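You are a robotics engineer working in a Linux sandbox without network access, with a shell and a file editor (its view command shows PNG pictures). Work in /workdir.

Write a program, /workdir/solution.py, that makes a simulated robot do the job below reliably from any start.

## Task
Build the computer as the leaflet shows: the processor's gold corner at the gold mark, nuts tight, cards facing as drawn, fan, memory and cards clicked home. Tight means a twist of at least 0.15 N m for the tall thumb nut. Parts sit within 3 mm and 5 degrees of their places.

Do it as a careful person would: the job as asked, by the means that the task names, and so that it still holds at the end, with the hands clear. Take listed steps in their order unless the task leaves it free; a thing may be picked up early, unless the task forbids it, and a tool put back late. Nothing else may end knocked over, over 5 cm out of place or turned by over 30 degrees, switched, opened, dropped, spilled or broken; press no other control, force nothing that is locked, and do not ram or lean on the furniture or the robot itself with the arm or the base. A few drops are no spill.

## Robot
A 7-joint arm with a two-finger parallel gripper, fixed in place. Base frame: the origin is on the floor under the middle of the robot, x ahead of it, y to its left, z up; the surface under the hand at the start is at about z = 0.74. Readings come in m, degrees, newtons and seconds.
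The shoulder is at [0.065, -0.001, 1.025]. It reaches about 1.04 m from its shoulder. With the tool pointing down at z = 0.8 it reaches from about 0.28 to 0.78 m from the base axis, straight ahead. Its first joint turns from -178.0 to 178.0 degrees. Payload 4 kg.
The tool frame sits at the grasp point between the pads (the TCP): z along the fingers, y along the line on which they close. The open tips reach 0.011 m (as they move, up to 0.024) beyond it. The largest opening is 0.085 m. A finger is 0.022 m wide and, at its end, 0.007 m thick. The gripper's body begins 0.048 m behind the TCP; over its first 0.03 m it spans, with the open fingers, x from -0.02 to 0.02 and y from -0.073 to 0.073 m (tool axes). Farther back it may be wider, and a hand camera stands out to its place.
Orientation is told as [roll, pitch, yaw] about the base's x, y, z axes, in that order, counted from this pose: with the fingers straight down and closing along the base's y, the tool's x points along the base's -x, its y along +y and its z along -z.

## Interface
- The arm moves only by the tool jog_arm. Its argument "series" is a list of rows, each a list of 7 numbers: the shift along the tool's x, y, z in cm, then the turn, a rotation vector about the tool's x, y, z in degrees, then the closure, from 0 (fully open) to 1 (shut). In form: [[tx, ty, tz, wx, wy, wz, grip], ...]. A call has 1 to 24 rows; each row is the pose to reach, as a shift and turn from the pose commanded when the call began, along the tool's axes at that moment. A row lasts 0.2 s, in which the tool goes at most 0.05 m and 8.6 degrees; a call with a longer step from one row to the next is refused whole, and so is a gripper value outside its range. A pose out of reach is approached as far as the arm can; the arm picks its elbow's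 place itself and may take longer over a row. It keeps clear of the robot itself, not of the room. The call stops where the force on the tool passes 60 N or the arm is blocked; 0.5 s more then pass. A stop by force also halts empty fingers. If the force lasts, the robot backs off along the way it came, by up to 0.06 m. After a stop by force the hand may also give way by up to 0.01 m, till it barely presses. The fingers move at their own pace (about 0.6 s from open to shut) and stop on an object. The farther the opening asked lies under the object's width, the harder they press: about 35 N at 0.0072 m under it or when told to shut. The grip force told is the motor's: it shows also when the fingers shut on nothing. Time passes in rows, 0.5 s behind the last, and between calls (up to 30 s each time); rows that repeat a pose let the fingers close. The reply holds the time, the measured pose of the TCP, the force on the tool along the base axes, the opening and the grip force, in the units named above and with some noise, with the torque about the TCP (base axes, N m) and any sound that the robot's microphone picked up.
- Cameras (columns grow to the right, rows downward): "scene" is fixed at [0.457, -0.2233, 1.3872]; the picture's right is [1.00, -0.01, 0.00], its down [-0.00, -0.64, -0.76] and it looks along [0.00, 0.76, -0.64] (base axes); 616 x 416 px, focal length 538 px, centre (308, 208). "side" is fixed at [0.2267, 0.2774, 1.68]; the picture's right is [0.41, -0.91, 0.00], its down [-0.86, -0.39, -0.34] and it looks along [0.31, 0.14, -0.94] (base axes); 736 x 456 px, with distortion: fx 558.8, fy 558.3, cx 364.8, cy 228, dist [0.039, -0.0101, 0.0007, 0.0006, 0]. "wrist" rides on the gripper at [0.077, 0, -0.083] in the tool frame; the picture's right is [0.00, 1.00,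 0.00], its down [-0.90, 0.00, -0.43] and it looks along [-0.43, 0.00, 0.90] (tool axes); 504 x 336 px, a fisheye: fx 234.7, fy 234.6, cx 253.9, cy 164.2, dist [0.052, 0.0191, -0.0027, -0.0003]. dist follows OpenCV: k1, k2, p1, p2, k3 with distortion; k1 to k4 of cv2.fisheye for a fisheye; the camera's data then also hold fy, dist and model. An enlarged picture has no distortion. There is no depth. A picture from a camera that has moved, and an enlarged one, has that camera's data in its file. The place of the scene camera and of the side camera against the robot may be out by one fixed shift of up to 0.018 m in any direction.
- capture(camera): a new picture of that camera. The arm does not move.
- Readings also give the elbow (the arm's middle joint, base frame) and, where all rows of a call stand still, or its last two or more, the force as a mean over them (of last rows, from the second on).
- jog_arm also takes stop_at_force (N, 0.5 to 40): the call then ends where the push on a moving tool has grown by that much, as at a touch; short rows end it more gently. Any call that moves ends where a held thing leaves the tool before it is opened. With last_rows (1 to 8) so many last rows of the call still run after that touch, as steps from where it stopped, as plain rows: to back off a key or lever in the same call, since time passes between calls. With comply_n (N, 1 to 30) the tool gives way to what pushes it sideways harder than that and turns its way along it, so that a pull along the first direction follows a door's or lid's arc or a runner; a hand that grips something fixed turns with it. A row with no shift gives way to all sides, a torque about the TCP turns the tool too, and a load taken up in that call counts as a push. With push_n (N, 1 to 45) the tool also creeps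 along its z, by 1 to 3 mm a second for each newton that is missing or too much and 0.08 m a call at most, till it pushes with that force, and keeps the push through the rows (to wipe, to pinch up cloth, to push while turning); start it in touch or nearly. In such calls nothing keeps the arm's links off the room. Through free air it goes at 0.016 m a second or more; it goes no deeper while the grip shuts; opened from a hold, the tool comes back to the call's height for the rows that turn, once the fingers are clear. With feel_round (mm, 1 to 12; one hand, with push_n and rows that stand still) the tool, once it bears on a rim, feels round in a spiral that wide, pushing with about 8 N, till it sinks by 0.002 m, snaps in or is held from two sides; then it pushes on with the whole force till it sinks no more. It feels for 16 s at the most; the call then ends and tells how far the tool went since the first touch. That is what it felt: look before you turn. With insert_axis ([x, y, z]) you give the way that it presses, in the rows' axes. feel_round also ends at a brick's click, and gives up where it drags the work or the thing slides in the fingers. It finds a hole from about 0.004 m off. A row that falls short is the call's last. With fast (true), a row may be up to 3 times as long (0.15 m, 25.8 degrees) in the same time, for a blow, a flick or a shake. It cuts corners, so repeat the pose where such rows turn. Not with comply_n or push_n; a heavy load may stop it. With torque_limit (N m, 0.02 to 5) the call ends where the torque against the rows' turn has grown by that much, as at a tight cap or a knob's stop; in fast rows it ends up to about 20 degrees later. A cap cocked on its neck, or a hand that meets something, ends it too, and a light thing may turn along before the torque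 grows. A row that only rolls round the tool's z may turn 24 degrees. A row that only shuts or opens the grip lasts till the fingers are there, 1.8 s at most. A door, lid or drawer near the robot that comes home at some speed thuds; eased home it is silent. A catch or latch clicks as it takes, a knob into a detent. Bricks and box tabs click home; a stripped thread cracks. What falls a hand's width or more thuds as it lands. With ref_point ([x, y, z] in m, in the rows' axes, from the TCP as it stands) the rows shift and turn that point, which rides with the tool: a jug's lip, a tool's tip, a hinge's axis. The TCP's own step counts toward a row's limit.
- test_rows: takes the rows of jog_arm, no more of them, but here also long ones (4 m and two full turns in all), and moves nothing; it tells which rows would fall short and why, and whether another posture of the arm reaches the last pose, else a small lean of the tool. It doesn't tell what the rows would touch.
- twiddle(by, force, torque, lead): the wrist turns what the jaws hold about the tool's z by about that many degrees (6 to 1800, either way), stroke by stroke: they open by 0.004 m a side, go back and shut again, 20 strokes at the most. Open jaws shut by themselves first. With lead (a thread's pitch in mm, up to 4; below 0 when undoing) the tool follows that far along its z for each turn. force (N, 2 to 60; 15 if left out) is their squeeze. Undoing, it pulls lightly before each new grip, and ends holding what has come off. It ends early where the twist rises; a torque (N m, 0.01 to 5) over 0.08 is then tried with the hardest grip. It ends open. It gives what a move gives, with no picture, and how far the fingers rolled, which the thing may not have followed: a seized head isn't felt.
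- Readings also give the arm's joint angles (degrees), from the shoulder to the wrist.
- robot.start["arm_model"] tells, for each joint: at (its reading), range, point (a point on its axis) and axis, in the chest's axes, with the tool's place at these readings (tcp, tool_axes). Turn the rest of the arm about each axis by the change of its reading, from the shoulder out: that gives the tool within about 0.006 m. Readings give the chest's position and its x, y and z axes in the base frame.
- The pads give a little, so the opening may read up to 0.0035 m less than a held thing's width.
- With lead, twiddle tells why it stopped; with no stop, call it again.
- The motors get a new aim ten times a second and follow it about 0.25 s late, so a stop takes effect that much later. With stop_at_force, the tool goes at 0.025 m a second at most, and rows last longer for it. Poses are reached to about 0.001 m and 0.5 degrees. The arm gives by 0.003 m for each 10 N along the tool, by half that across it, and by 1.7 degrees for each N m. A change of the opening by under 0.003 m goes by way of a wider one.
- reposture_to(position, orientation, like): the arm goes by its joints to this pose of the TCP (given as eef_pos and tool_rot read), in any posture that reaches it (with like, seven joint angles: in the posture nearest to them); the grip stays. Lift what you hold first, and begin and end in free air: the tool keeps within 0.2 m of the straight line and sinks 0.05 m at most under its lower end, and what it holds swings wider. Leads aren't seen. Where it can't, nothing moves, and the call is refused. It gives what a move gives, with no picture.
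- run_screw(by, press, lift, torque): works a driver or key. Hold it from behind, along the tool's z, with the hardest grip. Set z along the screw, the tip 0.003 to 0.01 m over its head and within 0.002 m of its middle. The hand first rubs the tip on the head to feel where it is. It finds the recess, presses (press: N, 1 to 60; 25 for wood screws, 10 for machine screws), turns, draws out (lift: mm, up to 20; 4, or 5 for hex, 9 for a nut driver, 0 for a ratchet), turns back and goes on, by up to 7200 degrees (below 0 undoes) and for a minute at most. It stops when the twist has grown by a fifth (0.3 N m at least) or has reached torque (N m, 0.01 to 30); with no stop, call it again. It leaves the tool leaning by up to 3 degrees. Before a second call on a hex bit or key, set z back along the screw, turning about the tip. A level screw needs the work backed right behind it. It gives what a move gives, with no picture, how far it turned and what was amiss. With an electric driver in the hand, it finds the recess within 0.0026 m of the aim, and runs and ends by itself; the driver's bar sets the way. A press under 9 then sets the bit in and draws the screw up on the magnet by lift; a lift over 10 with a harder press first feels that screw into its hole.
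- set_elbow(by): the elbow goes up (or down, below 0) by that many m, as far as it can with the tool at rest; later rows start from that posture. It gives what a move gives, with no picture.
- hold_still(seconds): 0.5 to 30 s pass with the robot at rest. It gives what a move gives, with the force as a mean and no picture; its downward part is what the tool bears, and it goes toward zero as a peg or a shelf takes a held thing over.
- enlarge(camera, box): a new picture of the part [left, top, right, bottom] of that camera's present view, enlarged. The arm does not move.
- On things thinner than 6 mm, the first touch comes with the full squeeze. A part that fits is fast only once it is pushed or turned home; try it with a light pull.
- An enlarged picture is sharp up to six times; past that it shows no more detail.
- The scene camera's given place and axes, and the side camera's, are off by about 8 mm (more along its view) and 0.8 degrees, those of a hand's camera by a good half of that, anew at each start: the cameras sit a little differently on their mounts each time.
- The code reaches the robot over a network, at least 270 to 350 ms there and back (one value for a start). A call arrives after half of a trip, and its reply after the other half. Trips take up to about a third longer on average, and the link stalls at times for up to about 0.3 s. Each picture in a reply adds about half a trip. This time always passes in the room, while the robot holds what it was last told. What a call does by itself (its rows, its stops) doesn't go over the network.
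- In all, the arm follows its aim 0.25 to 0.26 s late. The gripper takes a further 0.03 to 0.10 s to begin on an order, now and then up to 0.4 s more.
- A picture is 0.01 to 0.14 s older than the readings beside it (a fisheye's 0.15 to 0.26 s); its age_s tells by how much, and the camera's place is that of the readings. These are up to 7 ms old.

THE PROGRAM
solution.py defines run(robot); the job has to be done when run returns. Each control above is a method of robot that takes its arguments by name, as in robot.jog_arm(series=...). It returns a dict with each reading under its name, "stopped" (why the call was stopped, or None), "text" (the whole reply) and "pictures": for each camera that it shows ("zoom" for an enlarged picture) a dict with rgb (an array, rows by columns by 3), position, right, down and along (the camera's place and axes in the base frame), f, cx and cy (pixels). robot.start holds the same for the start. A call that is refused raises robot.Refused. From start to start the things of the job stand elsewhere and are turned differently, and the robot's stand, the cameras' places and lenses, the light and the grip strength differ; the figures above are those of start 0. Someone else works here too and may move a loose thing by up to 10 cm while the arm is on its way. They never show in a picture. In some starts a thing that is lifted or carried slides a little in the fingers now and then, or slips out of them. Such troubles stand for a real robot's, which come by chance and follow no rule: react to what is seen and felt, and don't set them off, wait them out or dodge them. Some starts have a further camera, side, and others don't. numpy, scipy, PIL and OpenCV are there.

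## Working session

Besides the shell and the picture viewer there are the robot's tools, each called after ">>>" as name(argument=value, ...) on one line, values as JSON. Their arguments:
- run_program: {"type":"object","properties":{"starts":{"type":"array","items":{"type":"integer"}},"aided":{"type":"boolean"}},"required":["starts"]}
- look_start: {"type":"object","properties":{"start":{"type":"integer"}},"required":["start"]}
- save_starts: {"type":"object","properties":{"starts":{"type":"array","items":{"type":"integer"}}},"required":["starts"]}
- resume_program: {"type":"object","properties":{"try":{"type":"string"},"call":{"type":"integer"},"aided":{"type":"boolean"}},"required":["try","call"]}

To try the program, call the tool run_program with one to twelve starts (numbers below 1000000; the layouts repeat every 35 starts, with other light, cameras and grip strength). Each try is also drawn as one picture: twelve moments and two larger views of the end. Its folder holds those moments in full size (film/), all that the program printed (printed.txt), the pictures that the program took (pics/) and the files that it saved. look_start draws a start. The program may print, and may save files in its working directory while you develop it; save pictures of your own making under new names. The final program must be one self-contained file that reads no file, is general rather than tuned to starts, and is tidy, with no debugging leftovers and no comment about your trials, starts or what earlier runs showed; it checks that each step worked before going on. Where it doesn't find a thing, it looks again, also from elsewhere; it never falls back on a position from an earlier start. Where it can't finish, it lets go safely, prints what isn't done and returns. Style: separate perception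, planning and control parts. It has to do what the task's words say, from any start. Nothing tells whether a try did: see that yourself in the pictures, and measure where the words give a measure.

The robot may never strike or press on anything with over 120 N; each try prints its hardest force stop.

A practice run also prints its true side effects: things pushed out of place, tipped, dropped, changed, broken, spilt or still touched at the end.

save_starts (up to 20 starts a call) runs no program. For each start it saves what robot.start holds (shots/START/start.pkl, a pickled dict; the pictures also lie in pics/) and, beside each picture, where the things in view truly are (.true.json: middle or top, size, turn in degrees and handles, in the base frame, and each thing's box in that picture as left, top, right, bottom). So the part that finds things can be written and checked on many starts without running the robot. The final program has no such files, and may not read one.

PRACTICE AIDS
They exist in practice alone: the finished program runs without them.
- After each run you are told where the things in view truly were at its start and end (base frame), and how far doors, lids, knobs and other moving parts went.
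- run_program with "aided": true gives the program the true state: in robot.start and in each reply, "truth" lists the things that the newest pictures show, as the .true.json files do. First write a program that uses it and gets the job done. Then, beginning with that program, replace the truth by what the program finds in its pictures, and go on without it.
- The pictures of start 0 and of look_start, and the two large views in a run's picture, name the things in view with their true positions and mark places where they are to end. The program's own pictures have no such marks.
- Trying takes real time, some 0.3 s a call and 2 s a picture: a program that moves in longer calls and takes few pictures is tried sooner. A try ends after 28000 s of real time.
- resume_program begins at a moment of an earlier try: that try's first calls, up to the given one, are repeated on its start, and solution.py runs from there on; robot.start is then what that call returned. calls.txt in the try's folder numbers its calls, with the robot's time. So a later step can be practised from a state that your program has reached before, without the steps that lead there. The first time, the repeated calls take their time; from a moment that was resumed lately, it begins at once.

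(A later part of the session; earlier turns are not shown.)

>>> run_program(starts=[151,164,169,166,167,145,147,163,140,143,173,156], aided=true)

```text
start 151: the program ran to its end; ended at 2211 s after 676 calls; force stops 0; side effects: none; picture: runs/028_start151/film.png
truly, at the start (base frame, m): main board middle [0.52, 0.301, 0.769], turned -45.0 degrees; processor middle [0.361, 0.248, 0.764], turned -41.0 degrees; heat sink middle [0.283, 0.347, 0.766], turned -48.0 degrees; tall thumb nut middle [0.267, 0.523, 0.761], turned 16.0 degrees; tall thumb nut middle [0.396, 0.41, 0.772], turned 78.0 degrees; tall thumb nut middle [0.36, 0.474, 0.772], turned -45.0 degrees; tall thumb nut middle [0.431, 0.497, 0.772], turned 105.0 degrees; orange fan middle [0.422, 0.182, 0.758], turned -40.0 degrees; memory module middle [0.668, 0.244, 0.767], turned -45.0 degrees; memory module middle [0.694, 0.218, 0.767], turned -45.0 degrees; memory module middle [0.72, 0.192, 0.767], turned -45.0 degrees; memory module middle [0.747, 0.166, 0.767], turned -45.0 degrees; red graphics card middle [0.638, 0.142, 0.78], turned -45.0 degrees; blue flash drive middle [0.569, 0.039, 0.773], turned -45.0 degrees; yellow sound card middle [0.59, 0.106, 0.774], turned -45.0 degrees; purple radio card middle [0.508, 0.098, 0.77], turned -45.0 degrees
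truly, at the end (base frame, m): main board middle [0.52, 0.301, 0.769], turned -45.0 degrees; processor middle [0.543, 0.323, 0.774], turned -46.0 degrees; heat sink middle [0.543, 0.323, 0.793], turned -46.0 degrees; tall thumb nut middle [0.543, 0.374, 0.802], turned 33.0 degrees; tall thumb nut middle [0.492, 0.323, 0.802], turned 53.0 degrees; tall thumb nut middle [0.542, 0.272, 0.802], turned -74.0 degrees; tall thumb nut middle [0.594, 0.323, 0.802], turned 77.0 degrees; orange fan middle [0.543, 0.323, 0.813], turned -46.0 degrees; memory module middle [0.497, 0.37, 0.786], turned -45.0 degrees; memory module middle [0.48, 0.387, 0.786], turned -46.0 degrees; memory module middle [0.589, 0.276, 0.786], turned -46.0 degrees; memory module middle [0.606, 0.259, 0.786], turned -45.0 degrees; red graphics card middle [0.59, 0.147, 0.761], turned -45.0 degrees; blue flash drive middle [0.54, 0.227, 0.792], turned -45.0 degrees; yellow sound card middle [0.432, 0.283, 0.792], turned -45.0 degrees; purple radio card middle [0.514, 0.202, 0.788], turned -45.0 degrees
Setback with the red graphics card: the part slipped out of the fingers.
Setback with the red graphics card: there is no way to take the red graphics card.
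Setback with the red graphics card: there is no way to take the red graphics card.
Setback with the red graphics card: there is no way to take the red graphics card.
Setback with the red graphics card: there is no way to take the red graphics card.
Setback with the red graphics card: there is no way to take the red graphics card.
Setback with the red graphics card: there is no way to take the red graphics card.
time 2210.1 calls 676 cpu 168
The computer is built.

start 164: the program ran to its end; ended at 2053 s after 599 calls; force stops 0; side effects: none; picture: runs/028_start164/film.png
truly, at the start (base frame, m): main board middle [0.524, 0.354, 0.769], turned -45.0 degrees; processor middle [0.365, 0.3, 0.764], turned -41.0 degrees; heat sink middle [0.287, 0.399, 0.766], turned -48.0 degrees; tall thumb nut middle [0.238, 0.542, 0.761], turned 147.0 degrees; tall thumb nut middle [0.383, 0.427, 0.772], turned 78.0 degrees; tall thumb nut middle [0.331, 0.545, 0.772], turned 74.0 degrees; tall thumb nut middle [0.452, 0.558, 0.772], turned -162.0 degrees; orange fan middle [0.427, 0.234, 0.758], turned -40.0 degrees; memory module middle [0.673, 0.297, 0.767], turned -45.0 degrees; memory module middle [0.699, 0.271, 0.767], turned -45.0 degrees; memory module middle [0.725, 0.245, 0.767], turned -45.0 degrees; memory module middle [0.752, 0.219, 0.767], turned -45.0 degrees; red graphics card middle [0.643, 0.195, 0.78], turned -45.0 degrees; blue flash drive middle [0.575, 0.092, 0.773], turned -45.0 degrees; yellow sound card middle [0.595, 0.159, 0.774], turned -45.0 degrees; purple radio card middle [0.513, 0.151, 0.77], turned -45.0 degrees
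truly, at the end (base frame, m): main board middle [0.524, 0.353, 0.769], turned -45.0 degrees; processor middle [0.547, 0.376, 0.774], turned -45.0 degrees; heat sink middle [0.547, 0.376, 0.793], turned -45.0 degrees; tall thumb nut middle [0.547, 0.427, 0.802], turned 151.0 degrees; tall thumb nut middle [0.496, 0.376, 0.802], turned 46.0 degrees; tall thumb nut middle [0.547, 0.325, 0.802], turned 43.0 degrees; tall thumb nut middle [0.598, 0.376, 0.802], turned 170.0 degrees; orange fan middle [0.547, 0.376, 0.812], turned -45.0 degrees; memory module middle [0.5, 0.423, 0.786], turned -45.0 degrees; memory module middle [0.483, 0.44, 0.786], turned -45.0 degrees; memory module middle [0.594, 0.33, 0.786], turned -45.0 degrees; memory module middle [0.611, 0.313, 0.787], turned -45.0 degrees; red graphics card middle [0.47, 0.346, 0.798], turned -45.0 degrees; blue flash drive middle [0.544, 0.28, 0.791], turned -45.0 degrees; yellow sound card middle [0.436, 0.336, 0.792], turned -45.0 degrees; purple radio card middle [0.519, 0.254, 0.788], turned -45.0 degrees
time 2051.9 calls 599 cpu 128
The computer is built.

start 169: the program ran to its end; ended at 2016 s after 595 calls; force stops 0; side effects: none; picture: runs/028_start169/film.png
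truly, at the start (base frame, m): main board middle [0.449, 0.301, 0.769], turned -45.0 degrees; processor middle [0.29, 0.248, 0.764], turned -41.0 degrees; heat sink middle [0.212, 0.347, 0.766], turned -48.0 degrees; tall thumb nut middle [0.185, 0.513, 0.761], turned 127.0 degrees; tall thumb nut middle [0.312, 0.427, 0.772], turned 49.0 degrees; tall thumb nut middle [0.33, 0.564, 0.772], turned -31.0 degrees; tall thumb nut middle [0.383, 0.485, 0.772], turned 172.0 degrees; orange fan middle [0.351, 0.182, 0.758], turned -40.0 degrees; memory module middle [0.597, 0.244, 0.767], turned -45.0 degrees; memory module middle [0.624, 0.218, 0.767], turned -45.0 degrees; memory module middle [0.65, 0.192, 0.767], turned -45.0 degrees; memory module middle [0.676, 0.166, 0.767], turned -45.0 degrees; red graphics card middle [0.567, 0.142, 0.78], turned -45.0 degrees; blue flash drive middle [0.498, 0.039, 0.773], turned -45.0 degrees; yellow sound card middle [0.519, 0.106, 0.774], turned -45.0 degrees; purple radio card middle [0.437, 0.098, 0.77], turned -45.0 degrees
truly, at the end (base frame, m): main board middle [0.448, 0.301, 0.769], turned -45.0 degrees; processor middle [0.471, 0.323, 0.774], turned -45.0 degrees; heat sink middle [0.47, 0.324, 0.793], turned -45.0 degrees; tall thumb nut middle [0.471, 0.374, 0.802], turned 136.0 degrees; tall thumb nut middle [0.42, 0.323, 0.802], turned 19.0 degrees; tall thumb nut middle [0.471, 0.273, 0.802], turned -63.0 degrees; tall thumb nut middle [0.522, 0.324, 0.802], turned 143.0 degrees; orange fan middle [0.47, 0.324, 0.812], turned -45.0 degrees; memory module middle [0.424, 0.37, 0.786], turned -44.0 degrees; memory module middle [0.407, 0.387, 0.786], turned -45.0 degrees; memory module middle [0.518, 0.277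, 0.786], turned -45.0 degrees; memory module middle [0.535, 0.261, 0.786], turned -45.0 degrees; red graphics card middle [0.393, 0.294, 0.798], turned -45.0 degrees; blue flash drive middle [0.469, 0.227, 0.791], turned -45.0 degrees; yellow sound card middle [0.36, 0.283, 0.792], turned -45.0 degrees; purple radio card middle [0.443, 0.202, 0.788], turned -45.0 degrees
time 2014.8 calls 595 cpu 130
The computer is built.

start 166: the program ran to its end; ended at 1909 s after 567 calls; force stops 0; side effects: none; picture: runs/028_start166/film.png
truly, at the start (base frame, m): main board middle [0.444, 0.352, 0.769], turned -46.0 degrees; processor middle [0.284, 0.303, 0.764], turned -42.0 degrees; heat sink middle [0.208, 0.403, 0.766], turned -49.0 degrees; tall thumb nut middle [0.28, 0.497, 0.772], turned 61.0 degrees; tall thumb nut middle [0.324, 0.446, 0.772], turned -46.0 degrees; tall thumb nut middle [0.212, 0.65, 0.749], turned 2.0 degrees; tall thumb nut middle [0.361, 0.516, 0.772], turned -10.0 degrees; orange fan middle [0.344, 0.236, 0.758], turned -41.0 degrees; memory module middle [0.591, 0.292, 0.767], turned -46.0 degrees; memory module middle [0.617, 0.265, 0.767], turned -46.0 degrees; memory module middle [0.642, 0.239, 0.767], turned -46.0 degrees; memory module middle [0.668, 0.212, 0.767], turned -46.0 degrees; red graphics card middle [0.559, 0.191, 0.78], turned -46.0 degrees; blue flash drive middle [0.487, 0.089, 0.773], turned -46.0 degrees; yellow sound card middle [0.509, 0.156, 0.774], turned -46.0 degrees; purple radio card middle [0.427, 0.149, 0.77], turned -46.0 degrees
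truly, at the end (base frame, m): main board middle [0.445, 0.351, 0.769], turned -46.0 degrees; processor middle [0.468, 0.373, 0.774], turned -46.0 degrees; heat sink middle [0.467, 0.373, 0.793], turned -46.0 degrees; tall thumb nut middle [0.467, 0.323, 0.802], turned 29.0 degrees; tall thumb nut middle [0.417, 0.375, 0.802], turned -75.0 degrees; tall thumb nut middle [0.469, 0.424, 0.802], turned -117.0 degrees; tall thumb nut middle [0.519, 0.372, 0.802], turned -36.0 degrees; orange fan middle [0.467, 0.373, 0.812], turned -47.0 degrees; memory module middle [0.423, 0.422, 0.786], turned -46.0 degrees; memory module middle [0.406, 0.439, 0.786], turned -46.0 degrees; memory module middle [0.514, 0.326, 0.786], turned -46.0 degrees; memory module middle [0.53, 0.309, 0.786], turned -46.0 degrees; red graphics card middle [0.39, 0.346, 0.798], turned -46.0 degrees; blue flash drive middle [0.463, 0.277, 0.791], turned -46.0 degrees; yellow sound card middle [0.356, 0.336, 0.792], turned -46.0 degrees; purple radio card middle [0.437, 0.252, 0.788], turned -47.0 degrees
time 1908.8 calls 567 cpu 118
The computer is built.

start 167: the program ran to its end; ended at 2160 s after 670 calls; force stops 0; side effects: none; picture: runs/028_start167/film.png
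truly, at the start (base frame, m): main board middle [0.484, 0.477, 0.769], turned -45.0 degrees; processor middle [0.325, 0.424, 0.764], turned -41.0 degrees; heat sink middle [0.247, 0.523, 0.766], turned -48.0 degrees; tall thumb nut middle [0.294, 0.678, 0.772], turned -45.0 degrees; tall thumb nut middle [0.329, 0.569, 0.772], turned -45.0 degrees; tall thumb nut middle [0.356, 0.699, 0.772], turned 36.0 degrees; tall thumb nut middle [0.408, 0.625, 0.772], turned 29.0 degrees; orange fan middle [0.387, 0.359, 0.758], turned -40.0 degrees; memory module middle [0.633, 0.421, 0.767], turned -45.0 degrees; memory module middle [0.659, 0.395, 0.767], turned -45.0 degrees; memory module middle [0.685, 0.369, 0.767], turned -45.0 degrees; memory module middle [0.711, 0.343, 0.767], turned -45.0 degrees; red graphics card middle [0.603, 0.319, 0.78], turned -45.0 degrees; blue flash drive middle [0.534, 0.216, 0.773], turned -45.0 degrees; yellow sound card middle [0.554, 0.283, 0.774], turned -45.0 degrees; purple radio card middle [0.472, 0.275, 0.77], turned -45.0 degrees
truly, at the end (base frame, m): main board middle [0.484, 0.477, 0.769], turned -45.0 degrees; processor middle [0.506, 0.5, 0.774], turned -45.0 degrees; heat sink middle [0.507, 0.5, 0.793], turned -45.0 degrees; tall thumb nut middle [0.506, 0.551, 0.802], turned -53.0 degrees; tall thumb nut middle [0.557, 0.5, 0.802], turned -72.0 degrees; tall thumb nut middle [0.506, 0.449, 0.802], turned -12.0 degrees; tall thumb nut middle [0.455, 0.5, 0.802], turned -15.0 degrees; orange fan middle [0.507, 0.5, 0.812], turned -45.0 degrees; memory module middle [0.46, 0.547, 0.786], turned -45.0 degrees; memory module middle [0.443, 0.564, 0.786], turned -45.0 degrees; memory module middle [0.553, 0.454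, 0.786], turned -45.0 degrees; memory module middle [0.57, 0.437, 0.786], turned -45.0 degrees; red graphics card middle [0.428, 0.471, 0.798], turned -45.0 degrees; blue flash drive middle [0.504, 0.404, 0.791], turned -45.0 degrees; yellow sound card middle [0.395, 0.46, 0.792], turned -45.0 degrees; purple radio card middle [0.478, 0.378, 0.788], turned -45.0 degrees
Setback with the thumb nut: the thumb nut has moved.
time 2159.4 calls 670 cpu 116
The computer is built.

start 145: the program ran to its end; ended at 2158 s after 663 calls; force stops 0; side effects: none; picture: runs/028_start145/film.png
truly, at the start (base frame, m): main board middle [0.413, 0.477, 0.769], turned -45.0 degrees; processor middle [0.254, 0.424, 0.764], turned -41.0 degrees; heat sink middle [0.153, 0.667, 0.762], turned -153.0 degrees; tall thumb nut middle [0.275, 0.639, 0.772], turned -109.0 degrees; tall thumb nut middle [0.302, 0.557, 0.772], turned -121.0 degrees; tall thumb nut middle [0.287, 0.704, 0.772], turned -156.0 degrees; tall thumb nut middle [0.371, 0.663, 0.772], turned 137.0 degrees; orange fan middle [0.316, 0.359, 0.758], turned -40.0 degrees; memory module middle [0.562, 0.421, 0.767], turned -45.0 degrees; memory module middle [0.588, 0.395, 0.767], turned -45.0 degrees; memory module middle [0.614, 0.369, 0.767], turned -45.0 degrees; memory module middle [0.641, 0.342, 0.767], turned -45.0 degrees; red graphics card middle [0.532, 0.319, 0.78], turned -45.0 degrees; blue flash drive middle [0.463, 0.216, 0.773], turned -45.0 degrees; yellow sound card middle [0.484, 0.283, 0.774], turned -45.0 degrees; purple radio card middle [0.402, 0.275, 0.77], turned -45.0 degrees
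truly, at the end (base frame, m): main board middle [0.413, 0.477, 0.769], turned -45.0 degrees; processor middle [0.436, 0.5, 0.774], turned -45.0 degrees; heat sink middle [0.435, 0.499, 0.793], turned 135.0 degrees; tall thumb nut middle [0.436, 0.449, 0.802], turned -153.0 degrees; tall thumb nut middle [0.385, 0.5, 0.802], turned -150.0 degrees; tall thumb nut middle [0.436, 0.551, 0.802], turned 163.0 degrees; tall thumb nut middle [0.487, 0.5, 0.802], turned 96.0 degrees; orange fan middle [0.435, 0.499, 0.812], turned -45.0 degrees; memory module middle [0.389, 0.547, 0.786], turned -45.0 degrees; memory module middle [0.372, 0.564, 0.786], turned -45.0 degrees; memory module middle [0.482, 0.453, 0.786], turned -45.0 degrees; memory module middle [0.5, 0.436, 0.786], turned -45.0 degrees; red graphics card middle [0.358, 0.47, 0.798], turned -45.0 degrees; blue flash drive middle [0.433, 0.403, 0.791], turned -45.0 degrees; yellow sound card middle [0.324, 0.46, 0.792], turned -45.0 degrees; purple radio card middle [0.407, 0.379, 0.788], turned -45.0 degrees
Setback while looking round: the views of the board disagree.
Setback with the memory module: the part slipped out of the fingers.
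Setback with the memory module: the part slipped out of the fingers.
time 2157.6 calls 663 cpu 127
The computer is built.

start 147: the program ran to its end; ended at 2289 s after 732 calls; force stops 0; side effects: none; picture: runs/028_start147/film.png
truly, at the start (base frame, m): main board middle [0.441, 0.503, 0.769], turned -44.0 degrees; processor middle [0.283, 0.447, 0.764], turned -40.0 degrees; heat sink middle [0.203, 0.545, 0.766], turned -47.0 degrees; tall thumb nut middle [0.214, 0.666, 0.772], turned 121.0 degrees; tall thumb nut middle [0.252, 0.623, 0.772], turned 33.0 degrees; tall thumb nut middle [0.293, 0.724, 0.772], turned -84.0 degrees; tall thumb nut middle [0.376, 0.691, 0.772], turned 64.0 degrees; orange fan middle [0.345, 0.383, 0.758], turned -39.0 degrees; memory module middle [0.59, 0.45, 0.767], turned -44.0 degrees; memory module middle [0.617, 0.424, 0.767], turned -44.0 degrees; memory module middle [0.644, 0.398, 0.767], turned -44.0 degrees; memory module middle [0.67, 0.373, 0.767], turned -44.0 degrees; red graphics card middle [0.562, 0.347, 0.78], turned -44.0 degrees; blue flash drive middle [0.495, 0.243, 0.773], turned -44.0 degrees; yellow sound card middle [0.514, 0.31, 0.774], turned -44.0 degrees; purple radio card middle [0.432, 0.3, 0.77], turned -44.0 degrees
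truly, at the end (base frame, m): main board middle [0.44, 0.504, 0.769], turned -44.0 degrees; processor middle [0.463, 0.527, 0.774], turned -44.0 degrees; heat sink middle [0.462, 0.527, 0.793], turned -44.0 degrees; tall thumb nut middle [0.462, 0.578, 0.802], turned 91.0 degrees; tall thumb nut middle [0.513, 0.528, 0.802], turned 3.0 degrees; tall thumb nut middle [0.463, 0.476, 0.802], turned -137.0 degrees; tall thumb nut middle [0.412, 0.526, 0.802], turned 18.0 degrees; orange fan middle [0.462, 0.527, 0.812], turned -44.0 degrees; memory module middle [0.415, 0.573, 0.786], turned -43.0 degrees; memory module middle [0.398, 0.59, 0.786], turned -44.0 degrees; memory module middle [0.51, 0.481, 0.786], turned -44.0 degrees; memory module middle [0.528, 0.465, 0.786], turned -44.0 degrees; red graphics card middle [0.386, 0.496, 0.798], turned -44.0 degrees; blue flash drive middle [0.462, 0.43, 0.791], turned -44.0 degrees; yellow sound card middle [0.352, 0.484, 0.792], turned -44.0 degrees; purple radio card middle [0.436, 0.405, 0.788], turned -44.0 degrees
Setback with the heat sink: the heat sink has moved.
Setback with the heat sink: the part slipped out of the fingers.
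Setback with the memory module: the part slipped out of the fingers.
time 2288.3 calls 732 cpu 134
The computer is built.

start 163: the program ran to its end; ended at 2369 s after 738 calls; force stops 0; side effects: none; picture: runs/028_start163/film.png
truly, at the start (base frame, m): main board middle [0.555, 0.336, 0.769], turned -45.0 degrees; processor middle [0.396, 0.283, 0.764], turned -41.0 degrees; heat sink middle [0.33, 0.582, 0.761], turned -159.0 degrees; tall thumb nut middle [0.36, 0.48, 0.772], turned 171.0 degrees; tall thumb nut middle [0.4, 0.428, 0.772], turned -45.0 degrees; tall thumb nut middle [0.433, 0.493, 0.772], turned 73.0 degrees; tall thumb nut middle [0.512, 0.52, 0.772], turned 132.0 degrees; orange fan middle [0.457, 0.217, 0.758], turned -40.0 degrees; memory module middle [0.704, 0.279, 0.767], turned -45.0 degrees; memory module middle [0.73, 0.253, 0.767], turned -45.0 degrees; memory module middle [0.756, 0.227, 0.767], turned -45.0 degrees; memory module middle [0.782, 0.201, 0.767], turned -45.0 degrees; red graphics card middle [0.674, 0.177, 0.78], turned -45.0 degrees; blue flash drive middle [0.605, 0.074, 0.773], turned -45.0 degrees; yellow sound card middle [0.625, 0.141, 0.774], turned -45.0 degrees; purple radio card middle [0.543, 0.133, 0.77], turned -45.0 degrees
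truly, at the end (base frame, m): main board middle [0.555, 0.335, 0.769], turned -45.0 degrees; processor middle [0.578, 0.358, 0.774], turned -45.0 degrees; heat sink middle [0.577, 0.359, 0.793], turned 135.0 degrees; tall thumb nut middle [0.578, 0.409, 0.802], turned 144.0 degrees; tall thumb nut middle [0.527, 0.358, 0.802], turned -70.0 degrees; tall thumb nut middle [0.577, 0.307, 0.802], turned 47.0 degrees; tall thumb nut middle [0.628, 0.358, 0.802], turned 107.0 degrees; orange fan middle [0.577, 0.359, 0.812], turned -45.0 degrees; memory module middle [0.531, 0.405, 0.786], turned -45.0 degrees; memory module middle [0.514, 0.422, 0.787], turned -45.0 degrees; memory module middle [0.624, 0.312, 0.787], turned 135.0 degrees; memory module middle [0.641, 0.294, 0.786], turned -45.0 degrees; red graphics card middle [0.5, 0.328, 0.798], turned -45.0 degrees; blue flash drive middle [0.575, 0.262, 0.791], turned -45.0 degrees; yellow sound card middle [0.466, 0.318, 0.792], turned -45.0 degrees; purple radio card middle [0.549, 0.236, 0.788], turned -45.0 degrees
Setback with the memory module: the part slipped out of the fingers.
Setback with the memory module: the memory module has moved.
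Setback with the memory module: the memory module does not go into its place.
time 2368.9 calls 738 cpu 134
The computer is built.

start 140: the program ran to its end; ended at 1945 s after 583 calls; force stops 0; side effects: none; picture: runs/028_start140/film.png
truly, at the start (base frame, m): main board middle [0.517, 0.429, 0.769], turned -45.0 degrees; processor middle [0.358, 0.377, 0.764], turned -41.0 degrees; heat sink middle [0.378, 0.702, 0.765], turned -157.0 degrees; tall thumb nut middle [0.376, 0.566, 0.772], turned 18.0 degrees; tall thumb nut middle [0.362, 0.522, 0.772], turned -45.0 degrees; tall thumb nut middle [0.446, 0.644, 0.772], turned 76.0 degrees; tall thumb nut middle [0.43, 0.576, 0.772], turned 142.0 degrees; orange fan middle [0.419, 0.311, 0.758], turned -40.0 degrees; memory module middle [0.666, 0.371, 0.767], turned -45.0 degrees; memory module middle [0.692, 0.345, 0.767], turned -45.0 degrees; memory module middle [0.718, 0.319, 0.767], turned -45.0 degrees; memory module middle [0.744, 0.293, 0.767], turned -45.0 degrees; red graphics card middle [0.635, 0.269, 0.78], turned -45.0 degrees; blue flash drive middle [0.566, 0.167, 0.773], turned -45.0 degrees; yellow sound card middle [0.586, 0.234, 0.774], turned -45.0 degrees; purple radio card middle [0.504, 0.226, 0.77], turned -45.0 degrees
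truly, at the end (base frame, m): main board middle [0.517, 0.429, 0.769], turned -45.0 degrees; processor middle [0.54, 0.451, 0.774], turned -45.0 degrees; heat sink middle [0.541, 0.451, 0.793], turned 135.0 degrees; tall thumb nut middle [0.54, 0.4, 0.802], turned -11.0 degrees; tall thumb nut middle [0.591, 0.451, 0.802], turned -71.0 degrees; tall thumb nut middle [0.54, 0.502, 0.802], turned 62.0 degrees; tall thumb nut middle [0.489, 0.451, 0.802], turned 115.0 degrees; orange fan middle [0.541, 0.451, 0.812], turned -45.0 degrees; memory module middle [0.493, 0.498, 0.786], turned -45.0 degrees; memory module middle [0.477, 0.515, 0.786], turned -45.0 degrees; memory module middle [0.587, 0.405, 0.786], turned -45.0 degrees; memory module middle [0.604, 0.388, 0.786], turned -45.0 degrees; red graphics card middle [0.463, 0.422, 0.798], turned -45.0 degrees; blue flash drive middle [0.537, 0.355, 0.791], turned -45.0 degrees; yellow sound card middle [0.429, 0.411, 0.792], turned -45.0 degrees; purple radio card middle [0.512, 0.33, 0.788], turned -45.0 degrees
time 1944.4 calls 583 cpu 130
The computer is built.

start 143: the program crashed; ended at 3332 s after 1035 calls; force stops 0; side effects: wj pc ram2 is still touched; picture: runs/028_start143/film.png
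truly, at the start (base frame, m): main board middle [0.419, 0.395, 0.769], turned -46.0 degrees; processor middle [0.259, 0.344, 0.764], turned -42.0 degrees; heat sink middle [0.183, 0.443, 0.766], turned -49.0 degrees; tall thumb nut middle [0.097, 0.608, 0.749], turned 35.0 degrees; tall thumb nut middle [0.252, 0.515, 0.772], turned -61.0 degrees; tall thumb nut middle [0.238, 0.599, 0.772], turned -125.0 degrees; tall thumb nut middle [0.299, 0.583, 0.772], turned -35.0 degrees; orange fan middle [0.32, 0.277, 0.758], turned -41.0 degrees; memory module middle [0.567, 0.337, 0.767], turned -46.0 degrees; memory module middle [0.593, 0.311, 0.767], turned -46.0 degrees; memory module middle [0.619, 0.285, 0.767], turned -46.0 degrees; memory module middle [0.645, 0.258, 0.767], turned -46.0 degrees; red graphics card middle [0.536, 0.236, 0.78], turned -46.0 degrees; blue flash drive middle [0.466, 0.133, 0.773], turned -46.0 degrees; yellow sound card middle [0.487, 0.2, 0.774], turned -46.0 degrees; purple radio card middle [0.405, 0.193, 0.77], turned -46.0 degrees
truly, at the end (base frame, m): main board middle [0.419, 0.394, 0.769], turned -46.0 degrees; processor middle [0.442, 0.416, 0.774], turned -46.0 degrees; heat sink middle [0.442, 0.416, 0.793], turned -46.0 degrees; tall thumb nut middle [0.443, 0.468, 0.802], turned -158.0 degrees; tall thumb nut middle [0.391, 0.417, 0.802], turned -86.0 degrees; tall thumb nut middle [0.441, 0.366, 0.802], turned -170.0 degrees; tall thumb nut middle [0.493, 0.416, 0.802], turned -55.0 degrees; orange fan middle [0.442, 0.416, 0.812], turned -46.0 degrees; memory module middle [0.396, 0.464, 0.787], turned -46.0 degrees; memory module middle [0.379, 0.481, 0.787], turned -46.0 degrees; memory module middle [0.488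, 0.369, 0.79], turned -46.0 degrees; memory module middle [0.644, 0.257, 0.767], turned -46.0 degrees; red graphics card middle [0.535, 0.235, 0.78], turned -46.0 degrees; blue flash drive middle [0.465, 0.133, 0.773], turned -46.0 degrees; yellow sound card middle [0.487, 0.2, 0.774], turned -46.0 degrees; purple radio card middle [0.405, 0.192, 0.77], turned -46.0 degrees
Setback with the thumb nut: the nut does not come tight.
Setback with the thumb nut: the fingers did not close on the thumb nut.
Setback with the memory module: the memory module does not go into its place.
Setback with the memory module: the memory module does not go into its place.
Setback with the memory module: the memory module does not go into its place.
Traceback (most recent call last):
  File "solution.py", line 1710, in run
    if not install(scout, hand, kind, seat):
           ~~~~~~~^^^^^^^^^^^^^^^^^^^^^^^^^
  File "solution.py", line 1676, in install
    advance(scout, hand, kind, seat, 10. * setbacks)
    ~~~~~~~^^^^^^^^^^^^^^^^^^^^^^^^^^^^^^^^^^^^^^^^^
  File "solution.py", line 1665, in advance
    hand.deliver(transfer)
    ~~~~~~~~~~~~^^^^^^^^^^
  File "solution.py", line 1599, in deliver
    self.put()
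    ~~~~~~~~^^
  File "solution.py", line 1558, in put
    heights[aside] = height = self.tap(aside, start)
                              ~~~~~~~~^^^^^^^^^^^^^^
  File "solution.py", line 1536, in tap
    note('tap', np.array(aside), gap(self.load.goal.pose, self.carried), arm.force)  #dev
    ~~~~^^^^^^^^^^^^^^^^^^^^^^^^^^^^^^^^^^^^^^^^^^^^^^^^^^^^^^^^^^^^^^^^^^^^^^^^^^^
  File "solution.py", line 1762, in note
    if WATCH.get('t', 0) > LIMIT and a and a[0] in ('SETBACK', 'tap', 'seek'): raise RuntimeError('time limit')
                                                                               ^^^^^^^^^^^^^^^^^^^^^^^^^^^^^^^^
RuntimeError: time limit

start 173: the program crashed; ended at 3372 s after 1135 calls; force stops 0; side effects: wj pc ram1 is still touched; picture: runs/028_start173/film.png
truly, at the start (base frame, m): main board middle [0.481, 0.473, 0.769], turned -46.0 degrees; processor middle [0.321, 0.422, 0.764], turned -42.0 degrees; heat sink middle [0.205, 0.66, 0.761], turned -149.0 degrees; tall thumb nut middle [0.285, 0.61, 0.772], turned -46.0 degrees; tall thumb nut middle [0.313, 0.589, 0.772], turned -141.0 degrees; tall thumb nut middle [0.324, 0.699, 0.772], turned -61.0 degrees; tall thumb nut middle [0.41, 0.656, 0.772], turned -65.0 degrees; orange fan middle [0.382, 0.356, 0.758], turned -41.0 degrees; memory module middle [0.629, 0.415, 0.767], turned -46.0 degrees; memory module middle [0.654, 0.388, 0.767], turned -46.0 degrees; memory module middle [0.68, 0.362, 0.767], turned -46.0 degrees; memory module middle [0.706, 0.335, 0.767], turned -46.0 degrees; red graphics card middle [0.597, 0.313, 0.78], turned -46.0 degrees; blue flash drive middle [0.527, 0.211, 0.773], turned -46.0 degrees; yellow sound card middle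 [0.548, 0.278, 0.774], turned -46.0 degrees; purple radio card middle [0.466, 0.27, 0.77], turned -46.0 degrees
truly, at the end (base frame, m): main board middle [0.484, 0.47, 0.769], turned -50.0 degrees; processor middle [0.507, 0.49, 0.774], turned -50.0 degrees; heat sink middle [0.204, 0.66, 0.761], turned -149.0 degrees; tall thumb nut middle [0.504, 0.44, 0.802], turned -50.0 degrees; tall thumb nut middle [0.559, 0.486, 0.802], turned -144.0 degrees; tall thumb nut middle [0.512, 0.541, 0.802], turned -79.0 degrees; tall thumb nut middle [0.457, 0.495, 0.802], turned -83.0 degrees; orange fan middle [0.5, 0.476, 0.785], turned -52.0 degrees; memory module middle [0.465, 0.541, 0.786], turned -50.0 degrees; memory module middle [0.449, 0.559, 0.79], turned -50.0 degrees; memory module middle [0.68, 0.361, 0.767], turned -46.0 degrees; memory module middle [0.706, 0.335, 0.767], turned -46.0 degrees; red graphics card middle [0.597, 0.313, 0.78], turned -46.0 degrees; blue flash drive middle [0.527, 0.211, 0.773], turned -46.0 degrees; yellow sound card middle [0.548, 0.278, 0.774], turned -46.0 degrees; purple radio card middle [0.466, 0.27, 0.77], turned -46.0 degrees
Setback with the heat sink: there is no way to take the heat sink.
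Setback with the heat sink: there is no way to take the heat sink.
Setback with the heat sink: there is no way to take the heat sink.
Setback with the heat sink: there is no way to take the heat sink.
Setback with the heat sink: there is no way to take the heat sink.
Setback with the heat sink: there is no way to take the heat sink.
Setback with the heat sink: there is no way to take the heat sink.
Setback with the fan: the fan does not go into its place.
Setback with the fan: the fan does not show in its place.
Setback with the fan: the fan does not go into its place.
Setback with the fan: the fan does not show in its place.
Setback with the fan: the fan does not show in its place.
Setback with the fan: the fan does not go into its place.
Setback with the fan: the fan does not show in its place.
Traceback (most recent call last):
  File "solution.py", line 1710, in run
    if not install(scout, hand, kind, seat):
           ~~~~~~~^^^^^^^^^^^^^^^^^^^^^^^^^
  File "solution.py", line 1676, in install
    advance(scout, hand, kind, seat, 10. * setbacks)
    ~~~~~~~^^^^^^^^^^^^^^^^^^^^^^^^^^^^^^^^^^^^^^^^^
  File "solution.py", line 1665, in advance
    hand.deliver(transfer)
    ~~~~~~~~~~~~^^^^^^^^^^
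  File "solution.py", line 1599, in deliver
    self.put()
    ~~~~~~~~^^
  File "solution.py", line 1558, in put
    heights[aside] = height = self.tap(aside, start)
                              ~~~~~~~~^^^^^^^^^^^^^^
  File "solution.py", line 1536, in tap
    note('tap', np.array(aside), gap(self.load.goal.pose, self.carried), arm.force)  #dev
    ~~~~^^^^^^^^^^^^^^^^^^^^^^^^^^^^^^^^^^^^^^^^^^^^^^^^^^^^^^^^^^^^^^^^^^^^^^^^^^^
  File "solution.py", line 1762, in note
    if WATCH.get('t', 0) > LIMIT and a and a[0] in ('SETBACK', 'tap', 'seek'): raise RuntimeError('time limit')
                                                                               ^^^^^^^^^^^^^^^^^^^^^^^^^^^^^^^^
RuntimeError: time limit

start 156: the program ran to its end; ended at 3191 s after 1055 calls; force stops 0; side effects: none; picture: runs/028_start156/film.png
truly, at the start (base frame, m): main board middle [0.413, 0.407, 0.769], turned -45.0 degrees; processor middle [0.254, 0.354, 0.764], turned -41.0 degrees; heat sink middle [0.215, 0.655, 0.762], turned 95.0 degrees; tall thumb nut middle [0.235, 0.537, 0.772], turned 172.0 degrees; tall thumb nut middle [0.258, 0.499, 0.772], turned -45.0 degrees; tall thumb nut middle [0.3, 0.609, 0.772], turned -112.0 degrees; tall thumb nut middle [0.383, 0.567, 0.772], turned 7.0 degrees; orange fan middle [0.316, 0.288, 0.758], turned -40.0 degrees; memory module middle [0.562, 0.35, 0.767], turned -45.0 degrees; memory module middle [0.588, 0.324, 0.767], turned -45.0 degrees; memory module middle [0.614, 0.298, 0.767], turned -45.0 degrees; memory module middle [0.641, 0.272, 0.767], turned -45.0 degrees; red graphics card middle [0.532, 0.248, 0.78], turned -45.0 degrees; blue flash drive middle [0.463, 0.145, 0.773], turned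 -45.0 degrees; yellow sound card middle [0.484, 0.212, 0.774], turned -45.0 degrees; purple radio card middle [0.402, 0.204, 0.77], turned -45.0 degrees
truly, at the end (base frame, m): main board middle [0.415, 0.409, 0.769], turned -46.0 degrees; processor middle [0.438, 0.431, 0.774], turned -46.0 degrees; heat sink middle [0.438, 0.43, 0.793], turned 134.0 degrees; tall thumb nut middle [0.437, 0.38, 0.802], turned -160.0 degrees; tall thumb nut middle [0.489, 0.43, 0.802], turned -69.0 degrees; tall thumb nut middle [0.438, 0.482, 0.802], turned -137.0 degrees; tall thumb nut middle [0.387, 0.432, 0.802], turned -20.0 degrees; orange fan middle [0.438, 0.43, 0.812], turned -46.0 degrees; memory module middle [0.392, 0.478, 0.787], turned -46.0 degrees; memory module middle [0.375, 0.495, 0.787], turned -46.0 degrees; memory module middle [0.484, 0.384, 0.786], turned -46.0 degrees; memory module middle [0.501, 0.367, 0.786], turned -46.0 degrees; red graphics card middle [0.36, 0.402, 0.798], turned -46.0 degrees; blue flash drive middle [0.434, 0.334, 0.791], turned -46.0 degrees; yellow sound card middle [0.326, 0.393, 0.792], turned -46.0 degrees; purple radio card middle [0.407, 0.31, 0.788], turned -46.0 degrees
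Setback with the processor: the part slipped out of the fingers.
Setback with the processor: the processor does not go into its place.
Setback with the processor: the processor does not go into its place.
Setback with the thumb nut: the part slipped out of the fingers.
Setback with the thumb nut: the fingers did not close on the thumb nut.
Setback with the thumb nut: there is no way to take the thumb nut.
Setback with the thumb nut: there is no way to take the thumb nut.
Setback with the memory module: the memory module does not go into its place.
Setback with the memory module: the memory module does not show in its place.
time 3190.0 calls 1055 cpu 181
The computer is built.
```

```bash
cd /workdir; sort -n /tmp/mem.log | tail -1; pkill -f "free -m"; echo ---143; sed -n '/== thumb/,$p' runs/028_start143/log.txt | grep -v "ease\|true off\|\] board" | cut -c1-140 | awk '/does not come tight/{f=1} {a[NR]=$0} END{for(i=1;i<=NR;i++) if(a[i]~/does not come tight/){for(j=i-10;j<i+22;j++)print a[j]}}'; echo ...; sed -n '/== memory/,$p' runs/028_start143/log.txt | grep -v "true off\|\] board" | cut -c1-120 | head -50
```

```text
3061
---143
[178 756s] hover [ 0.1 -0.1 -0. ] 0.82 0.75
[180 761s] grip [-0.3 -0.5  0.5  0.  -0.  -0.1] [-0.2 -0.2 -0.5  0.1  0.1 -0.1] 21.80 23.80 [-0.2  0.2  0.1]
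[185 772s]   in hand tall t [ 0.6  0.8 -1. ] tilt 0 0.10
[187 779s] tap [0 0] [-0.  -0.3  5.   0.1 -0.1 -0.3] [ 0.3  0.7 -0.2]
[188 840s] twiddle [-0.1  0.2  1.7] 179.29 920.00 None
[191 913s] twiddle [ 0.4  0.3 -0.2] 179.37 920.00 None
[194 975s] twiddle [0.1 0.1 0.3] 179.33 458.00 None
[197 1039s] twiddle [1.4 0.9 0.3] 179.58 660.00 None
[200 1110s] twiddle [-0.2  0.  -0.7] 179.64 570.00 None
[203 1184s] twiddle [0.5 0.5 0.6] 179.70 750.00 None
[205 1187s] SETBACK the nut does not come tight
[212 1202s] measure thumb nut 0.67 [ 0.1 -0.2 -5. ] 0.12 29.49
[212 1202s] plan 1 lean 0.12 0.00 to [35.9 -3.5] 0.00 area 85.00
[215 1210s] hover [-0.  0. -0.] 0.84 0.77
[217 1215s] grip [-0.2 -0.4  0.1 -0.   0.1  0.1] [-0.3 -0.5  0.  -0.   0.1 -0.4] 21.80 23.40 [-0.4  0.4 -0.1]
[218 1217s] tap [0 0] [-0.1  0.1 -0.1 -0.  -0.1  0.3] [-0.1  0.9  0. ]
[219 1291s] twiddle [ 0.2 -0.2 -3.2] 179.46 565.00 the twist at the wrist rose to the torque asked for
[228 1306s] confirm thumb nut [-0.1  0.  -0. ] 0.09 0.63
[228 1306s] == thumb nut
[264 1377s] seek thumb nut [ 50.5 172.1] 0.24 0.00
[270 1396s] measure thumb nut 0.46 [18.4 -3.  88.2] 77.44 155.68
[276 1408s] measure thumb nut 0.06 [ 26.5   8.6 -30.9] 107.12 124.75
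[276 1408s] seek thumb nut [-176.4  170.2] 0.19 0.00
[282 1426s] measure thumb nut 0.51 [ 10.3  12.4 132.9] 72.45 200.36
[288 1438s] measure thumb nut 0.15 [  12.8    8.1 -128.2] 80.10 72.13
[288 1438s] seek thumb nut [ 45.6 166.9] 0.26 0.00
[294 1456s] measure thumb nut 0.07 [  2.2  15.1 -32.6] 96.65 44.70
[336 1541s] seek thumb nut [-136.7  204.7] 0.35 0.00
[342 1564s] measure thumb nut 0.43 [13.8  4.1 73.7] 8.74 222.93
[348 1576s] measure thumb nut 0.40 [-8.2 25.3 73.3] 90.26 296.22
[354 1589s] spots [array([-236.1, -117.4]), array([-191.6, -117.4]), array([-161.9,  -88.3])]
[354 1589s] plan 1 lean 48.66 50.00 to [-191.6 -117.4] 0.00 area 59.50
...
[618 2351s] == memory module
[624 2363s] measure memory module 0.76 [-0.3 -0.1  0.4] 0.29 1.85
[624 2363s] plan 0 lean 0.00 0.00 to [-65.5  32.9] 0.00 area 337.50
[627 2372s] hover [-0.1  0.3 -0. ] 0.76 0.83
[629 2378s] grip [-0.6  0.3  0.8 -0.2 -0.1 -0.1] [-0.3  0.2 -0.2  0.2  0.2 -0.1] 5.90 22.70 [ 0.1 -0.1  0.3]
[634 2388s]   in hand memory [ 0.6 -0.1 -0.6] tilt 0 0.36
[636 2394s] tap [0 0] [ 0.5 -0.1  4.7  0.2 -0.   0. ] [ 1.1 -0.2 -0.1]
[637 2399s] pressed [-1.6 -2.6 26.9]
[638 2400s]   ease [ 4.   6.2 15.2]
[639 2402s]   ease [3.1 5.3 6.9]
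[640 2403s]   ease [1.5 1.5 4.4]
[641 2404s]   ease [0.5 1.3 3.1]
[642 2406s]   ease [0.8 0.6 2.8]
[643 2407s]   ease [1.7 2.2 1.5]
[644 2409s]   ease [0.  0.1 0.4]
[648 2421s] tap [2.5 0. ] [ 2.5 -0.2 -4.6  0.1 -0.1  0. ] [0.2 0.  0.9]
[649 2426s] pressed [-1.7 -2.3 28.8]
[650 2427s]   ease [ 4.1  5.7 14.5]
[651 2428s]   ease [2.1 3.7 8. ]
[652 2430s]   ease [1.6 2.  4.6]
[653 2431s]   ease [2.7 2.3 1.8]
[654 2433s]   ease [-0.1  2.2  1.9]
[655 2434s]   ease [0.1 1.  0.9]
[659 2448s] tap [-2.5  0. ] [-1.7 -0.2 -2.2 -0.1  0.3 -0.1] [0.8 1.  0.3]
[660 2452s] pressed [-0.8 -2.  28.3]
[661 2454s]   ease [ 4.   6.3 13.2]
[662 2455s]   ease [2.7 4.8 7.1]
[663 2457s]   ease [2.3 3.2 3.3]
[664 2458s]   ease [1.4 1.4 3.3]
[665 2459s]   ease [0.3 0.1 2.8]
[666 2461s]   ease [0.5 2.3 0.5]
[669 2472s] tap [0 2] [-0.   0.2 -2.3 -0.5  0.2 -0.1] [ 0.2 -0.2  0.5]
[670 2476s] pressed [-0.8 -2.9 28. ]
[671 2478s]   ease [ 3.6  5.7 14.7]
[672 2479s]   ease [4.  5.5 6. ]
[673 2481s]   ease [2.3 3.1 4.7]
[674 2482s]   ease [2.  1.8 2.5]
[675 2484s]   ease [0.5 2.1 2.1]
[676 2485s]   ease [-1.6  0.4  3.4]
[677 2486s]   ease [ 0.7  1.7 -1.5]
[681 2499s] tap [ 0 -2] [ 0.1 -2.  -2.1  0.2  0.3  0.3] [-0.2 -0.7  3.6]
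[682 2504s] pressed [-1.6 -1.5 28.8]
[683 2505s]   ease [ 4.2  6.5 14.3]
[684 2506s]   ease [2.4 4.6 7.5]
[685 2508s]   ease [1.4 2.2 4.3]
[686 2509s]   ease [1.7 2.  1.9]
[687 2511s]   ease [0.7 0.9 0.8]
[691 2524s] tap [5 0] [ 5.1  0.1 -5.  -0.1  0.1  0.1] [-0.2 -0.2  0. ]
[692 2528s] pressed [-1.3 -2.1 28.5]
[693 2529s]   ease [ 3.8  5.9 15.4]
```

```bash
cd /workdir && f(){ grep -v "ease\|true off\|\] board" runs/028_start$1/log.txt | cut -c1-135; }; echo ---173; f 173 | sed -n '/== heat/,/FAILED/p' | head -6; echo ---143; f 143 | grep "survey thumb"; f 143 | awk -F'[][ ]' '$2>354 && $2<560' | grep -v tap | head -30; echo ---151; f 151 | sed -n '/== red/,/FAILED/p' | head -11; echo ---145; f 145 | head -4; echo ---163; f 163 | sed -n '/SETBACK/,$p' | head -44
```

```text
---173
[74 185s] == heat sink
[80 198s] measure heat sink 0.65 [  0.5   8.5 -18.7] 175.79 -32.30
[86 211s] measure heat sink 0.56 [-1.8 -0.8  1.9] 174.38 -30.41
[92 224s] spots []
[92 224s] SETBACK there is no way to take the heat sink
[99 237s] measure heat sink 0.63 [-0.2 -1.3 -2.4] 177.97 -32.85
---143
[46 88s] survey thumb nut [-201.9  -35. ] 0.58 0.00
[46 88s] survey thumb nut [-271.8   13. ] 0.57 0.00
[46 88s] survey thumb nut [-217.8   46.2] 0.51 0.00
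[46 88s] survey thumb nut [-378.   -80.9] 0.26 79.63
[357 1595s] hover [ 0.  -1.2  0.1] 0.37 -0.11
[359 1602s] grip [ 0.5  0.5  0.3  0.1  0.1 -0. ] [ 0.3  0.5  0.1  0.1  0.1 -0. ] 0.00 19.30 [0.3 0.1 0.1]
[360 1604s] SETBACK the fingers did not close on the thumb nut
[367 1619s] measure thumb nut 0.09 [ 25.5   1.3 -55.4] 96.47 240.81
[373 1632s] seek thumb nut [-37.9 200.5] 0.27 0.00
[379 1644s] measure thumb nut 0.29 [19.9  3.2 47.8] 100.89 180.74
[385 1656s] measure thumb nut 0.27 [13.2 -1.7 75.9] 85.09 256.69
[385 1656s] seek thumb nut [-152.8  177. ] 0.33 44.22
[391 1670s] measure thumb nut 0.12 [ 17.5   5.1 -50.2] 100.16 92.78
[391 1670s] seek thumb nut [-79.4 198.8] 0.26 96.19
[397 1682s] measure thumb nut 0.56 [  1.9  19.8 126.4] 70.66 247.86
[403 1695s] measure thumb nut 0.26 [  -4.6  -13.8 -122.7] 111.04 125.12
[439 1766s] seek thumb nut [ 48.9 170.5] 0.36 0.00
[445 1786s] measure thumb nut 0.27 [20.8  2.7 97.2] 62.97 171.25
[445 1786s] seek thumb nut [ 44.2 165.7] 0.22 0.00
[451 1804s] measure thumb nut 0.23 [-0.3 31.5 57.2] 19.63 134.54
[451 1804s] seek thumb nut [ 37.8 159. ] 0.22 0.00
[457 1821s] measure thumb nut 0.08 [ 21.6  10.4 -37.1] 88.69 46.72
[499 1906s] seek thumb nut [-137.   205.1] 0.56 0.00
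[505 1924s] measure thumb nut 0.38 [24.5 -4.3 86.3] 92.03 238.88
[511 1936s] measure thumb nut 0.17 [   4.7  -28.3 -109.5] 121.92 129.40
[511 1936s] seek thumb nut [-145.9  199.2] 0.34 0.00
[517 1955s] measure thumb nut 0.54 [  7.6  21.8 132.7] 70.94 272.14
[523 1967s] measure thumb nut 0.25 [ -17.8  -12.9 -116.4] 83.15 155.71
[523 1967s] seek thumb nut [-377.9  -80.9] 0.31 80.17
[529 1989s] measure thumb nut 0.49 [-0.2  0.1  0.2] 80.54 -22.58
[535 2001s] spots [array([-236.1, -117.4]), array([-191.6, -117.4]), array([-161.9,  -88.3])]
[535 2001s] plan 0 lean 30.54 50.00 to [-191.6 -117.4] 0.00 area 88.50
[539 2012s] hover [-0.   0.5 -0.3] 0.80 0.30
[541 2018s] grip [ 0.5 -0.4 -0.4 -0.1  0.3  0. ] [ 0.5 -0.6 -0.3 -0.1  0.3  0. ] 21.60 24.20 [-0.2  0.   0. ]
---151
[467 1713s] == red graphics card
[473 1726s] measure red graphics card 0.82 [-0.2 -0.2 -0.3] 0.07 1.18
[473 1726s] plan 0 lean 0.00 0.00 to [-33.9 -37.5] 0.00 area 472.50
[476 1735s] hover [0.  0.1 0. ] 0.95 0.90
[478 1742s] grip [-0.6  0.1 -0.9 -0.2 -0.1 -0.1] [-0.6  0.1 -0.8 -0.2 -0.1 -0.1] 12.20 42.20 [-0.1 -0.   0.2]
[481 1748s]   stopped jog_arm stopped in row 8: the held thing left the tool; the commanded pose is now the measured one
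[481 1748s] SETBACK the part slipped out of the fingers
[490 1768s] seek red graphics card [158.4 -58.7] 0.60 80.87
[496 1782s] measure red graphics card 0.87 [ 0.1  0.2 -0. ] 80.57 -18.23
[496 1782s] spots []
[496 1782s] SETBACK there is no way to take the red graphics card
---145
[16 27s] calibrated [413.4 478.  759.5   0.   -0.  -45.2] [ 1.6 -0.1  3.9  0.1  0.1  0.2] 0.71
[33 67s] calibrated [413.  477.6 750.9  -0.    0.  -45. ] [ 1.7 -2.8 12.4  0.   0.1  0. ] 0.96
[63 133s] survey processor [ -74.9 -150. ] 0.76 0.00
[63 133s] survey heat sink [-317.4  -50.1] 0.69 6.65
---163
[367 1520s] SETBACK the part slipped out of the fingers
[374 1536s] seek memory module [57.9 43.8] 0.53 106.99
[380 1549s] measure memory module 0.47 [-0.1 -0.1 -0.3] 106.94 10.59
[386 1565s] spots [array([-222.8, -133.1]), array([-177.9, -118.4]), array([-222.8,  -89. ])]
[386 1565s] plan 1 lean 3.07 20.00 to [-212.  -143.8] 90.00 area 11.00
[389 1580s] hover [0.2 0.1 0.4] 0.93 0.50
[391 1585s] grip [ 0.2 -0.7  0.1 -0.1 -0.   0.4] [ 0.3 -0.6 -0.1 -0.1 -0.  -0.1] 67.90 23.80 [-0.3  0.1  0.1]
[397 1603s] tap [0 0] [0.6 6.9 0.2 0.  0.1 0.1] [ 0.6  0.7 -0.2]
[406 1621s] measure memory module 0.55 [ 0.4  2.8 -0.3] 91.03 -12.52
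[406 1621s] plan 1 lean 36.04 55.00 to [218.9  65. ] 0.00 area 6.50
[409 1630s] hover [ 0.9 -0.  -3.8] 0.81 0.35
[409 1630s] SETBACK the memory module has moved
[422 1660s] measure memory module 0.55 [ 0.2 -0.1  0.7] 90.68 -11.83
[422 1660s] plan 1 lean 35.69 55.00 to [218.9  65. ] 0.00 area 12.00
[425 1670s] hover [ 0.3 -0.  -0.4] 0.90 0.74
[427 1675s] grip [ 0.7  0.4  0.8  0.   0.1 -0.2] [-0.2 -0.  -0.4  0.1 -0.  -0.2] 68.10 23.70 [-0.2 -0.3  1.9]
[433 1696s] tap [0 0] [-0.2  0.6 -0.7 -0.2 -0.1  0.2] [-0.7  0.6  0.7]
[442 1714s] measure memory module 0.75 [-0.  -0.2 -0.2] 0.23 1.28
[442 1714s] plan 0 lean 5.00 5.00 to [66.6 32.2] 0.00 area 332.50
[445 1723s] hover [-0.2 -0.2 -0. ] 0.95 0.87
[447 1728s] grip [ 0.1  0.7 -0.2 -0.2 -0.1  0. ] [ 0.2  0.4 -0.1 -0.2 -0.1  0. ] 6.00 22.40 [-0.3  0.5  0. ]
[452 1737s]   in hand memory [-0.4  0.3  0.9] tilt 0 0.22
[454 1743s] tap [0 0] [-1.1  0.3  5.  -0.   0.3  0.3] [ 1.  -1.1  0.2]
[455 1748s] pressed [-2.1 -1.8 26.1]
[465 1769s] tap [2.5 0. ] [ 2.6  0.1 -2.7  0.2  0.  -0. ] [-0.2  0.   2.1]
[466 1774s] pressed [-1.2 -0.1 27.9]
[476 1795s] tap [-2.5  0. ] [-2.4 -0.7 -6.   0.   0.1 -0.1] [-0.3  0.6 -0.1]
[477 1799s] pressed [-2.6 -1.1 28.2]
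[487 1821s] tap [0 2] [-0.6  0.5 -4.1 -0.4  0.   0. ] [-0.9  1.3 -0.1]
[488 1825s] pressed [-2.4  0.5 27.9]
[499 1848s] tap [ 0 -2] [ 0.  -0.7 -4.4  0.1 -0.2 -0.1] [ 0.3 -0.6  2.2]
[500 1852s] pressed [-0.9 -1.3 28.4]
[511 1876s] tap [5 0] [ 5.4  0.1 -3.4 -0.1  0.1  0.1] [ 0.2 -1.   1.4]
[512 1881s] pressed [-1.3 -0.2 28.1]
[521 1902s] tap [-5  0] [-5.3 -0.9 -5.   0.   0.1 -0. ] [-0.1 -0.1  0. ]
[522 1906s] pressed [-2.2 -0.1 28.2]
[528 1918s] SETBACK the memory module does not go into its place
[535 1936s] tap [0 0] [ 0.2 -0.2 -5.  -0.1  0.  -0.3] [-0.2  0.8 -0.2]
[544 1957s] measure memory module 0.81 [0.1 0.2 7.5] 2.90 3.17
[544 1957s] plan 0 lean 5.00 5.00 to [66.4 32.2] 0.00 area 332.50
[547 1966s] hover [ 0.1 -0.2  0. ] 0.86 0.84
[549 1972s] grip [ 0.2 -1.8  0.3  0.1  0.   0.1] [-0.7  0.6  0.3 -0.1 -0.1  0.1] 6.10 22.80 [ 1.2 -0.9 -0.1]
[554 1981s]   in hand memory [-0.6  0.2 -1.5] tilt 3 0.28
[556 1988s] tap [0 0] [-0.9  0.4  2.6  0.1 -0.2 -0.4] [0.2 0.6 0.4]
```

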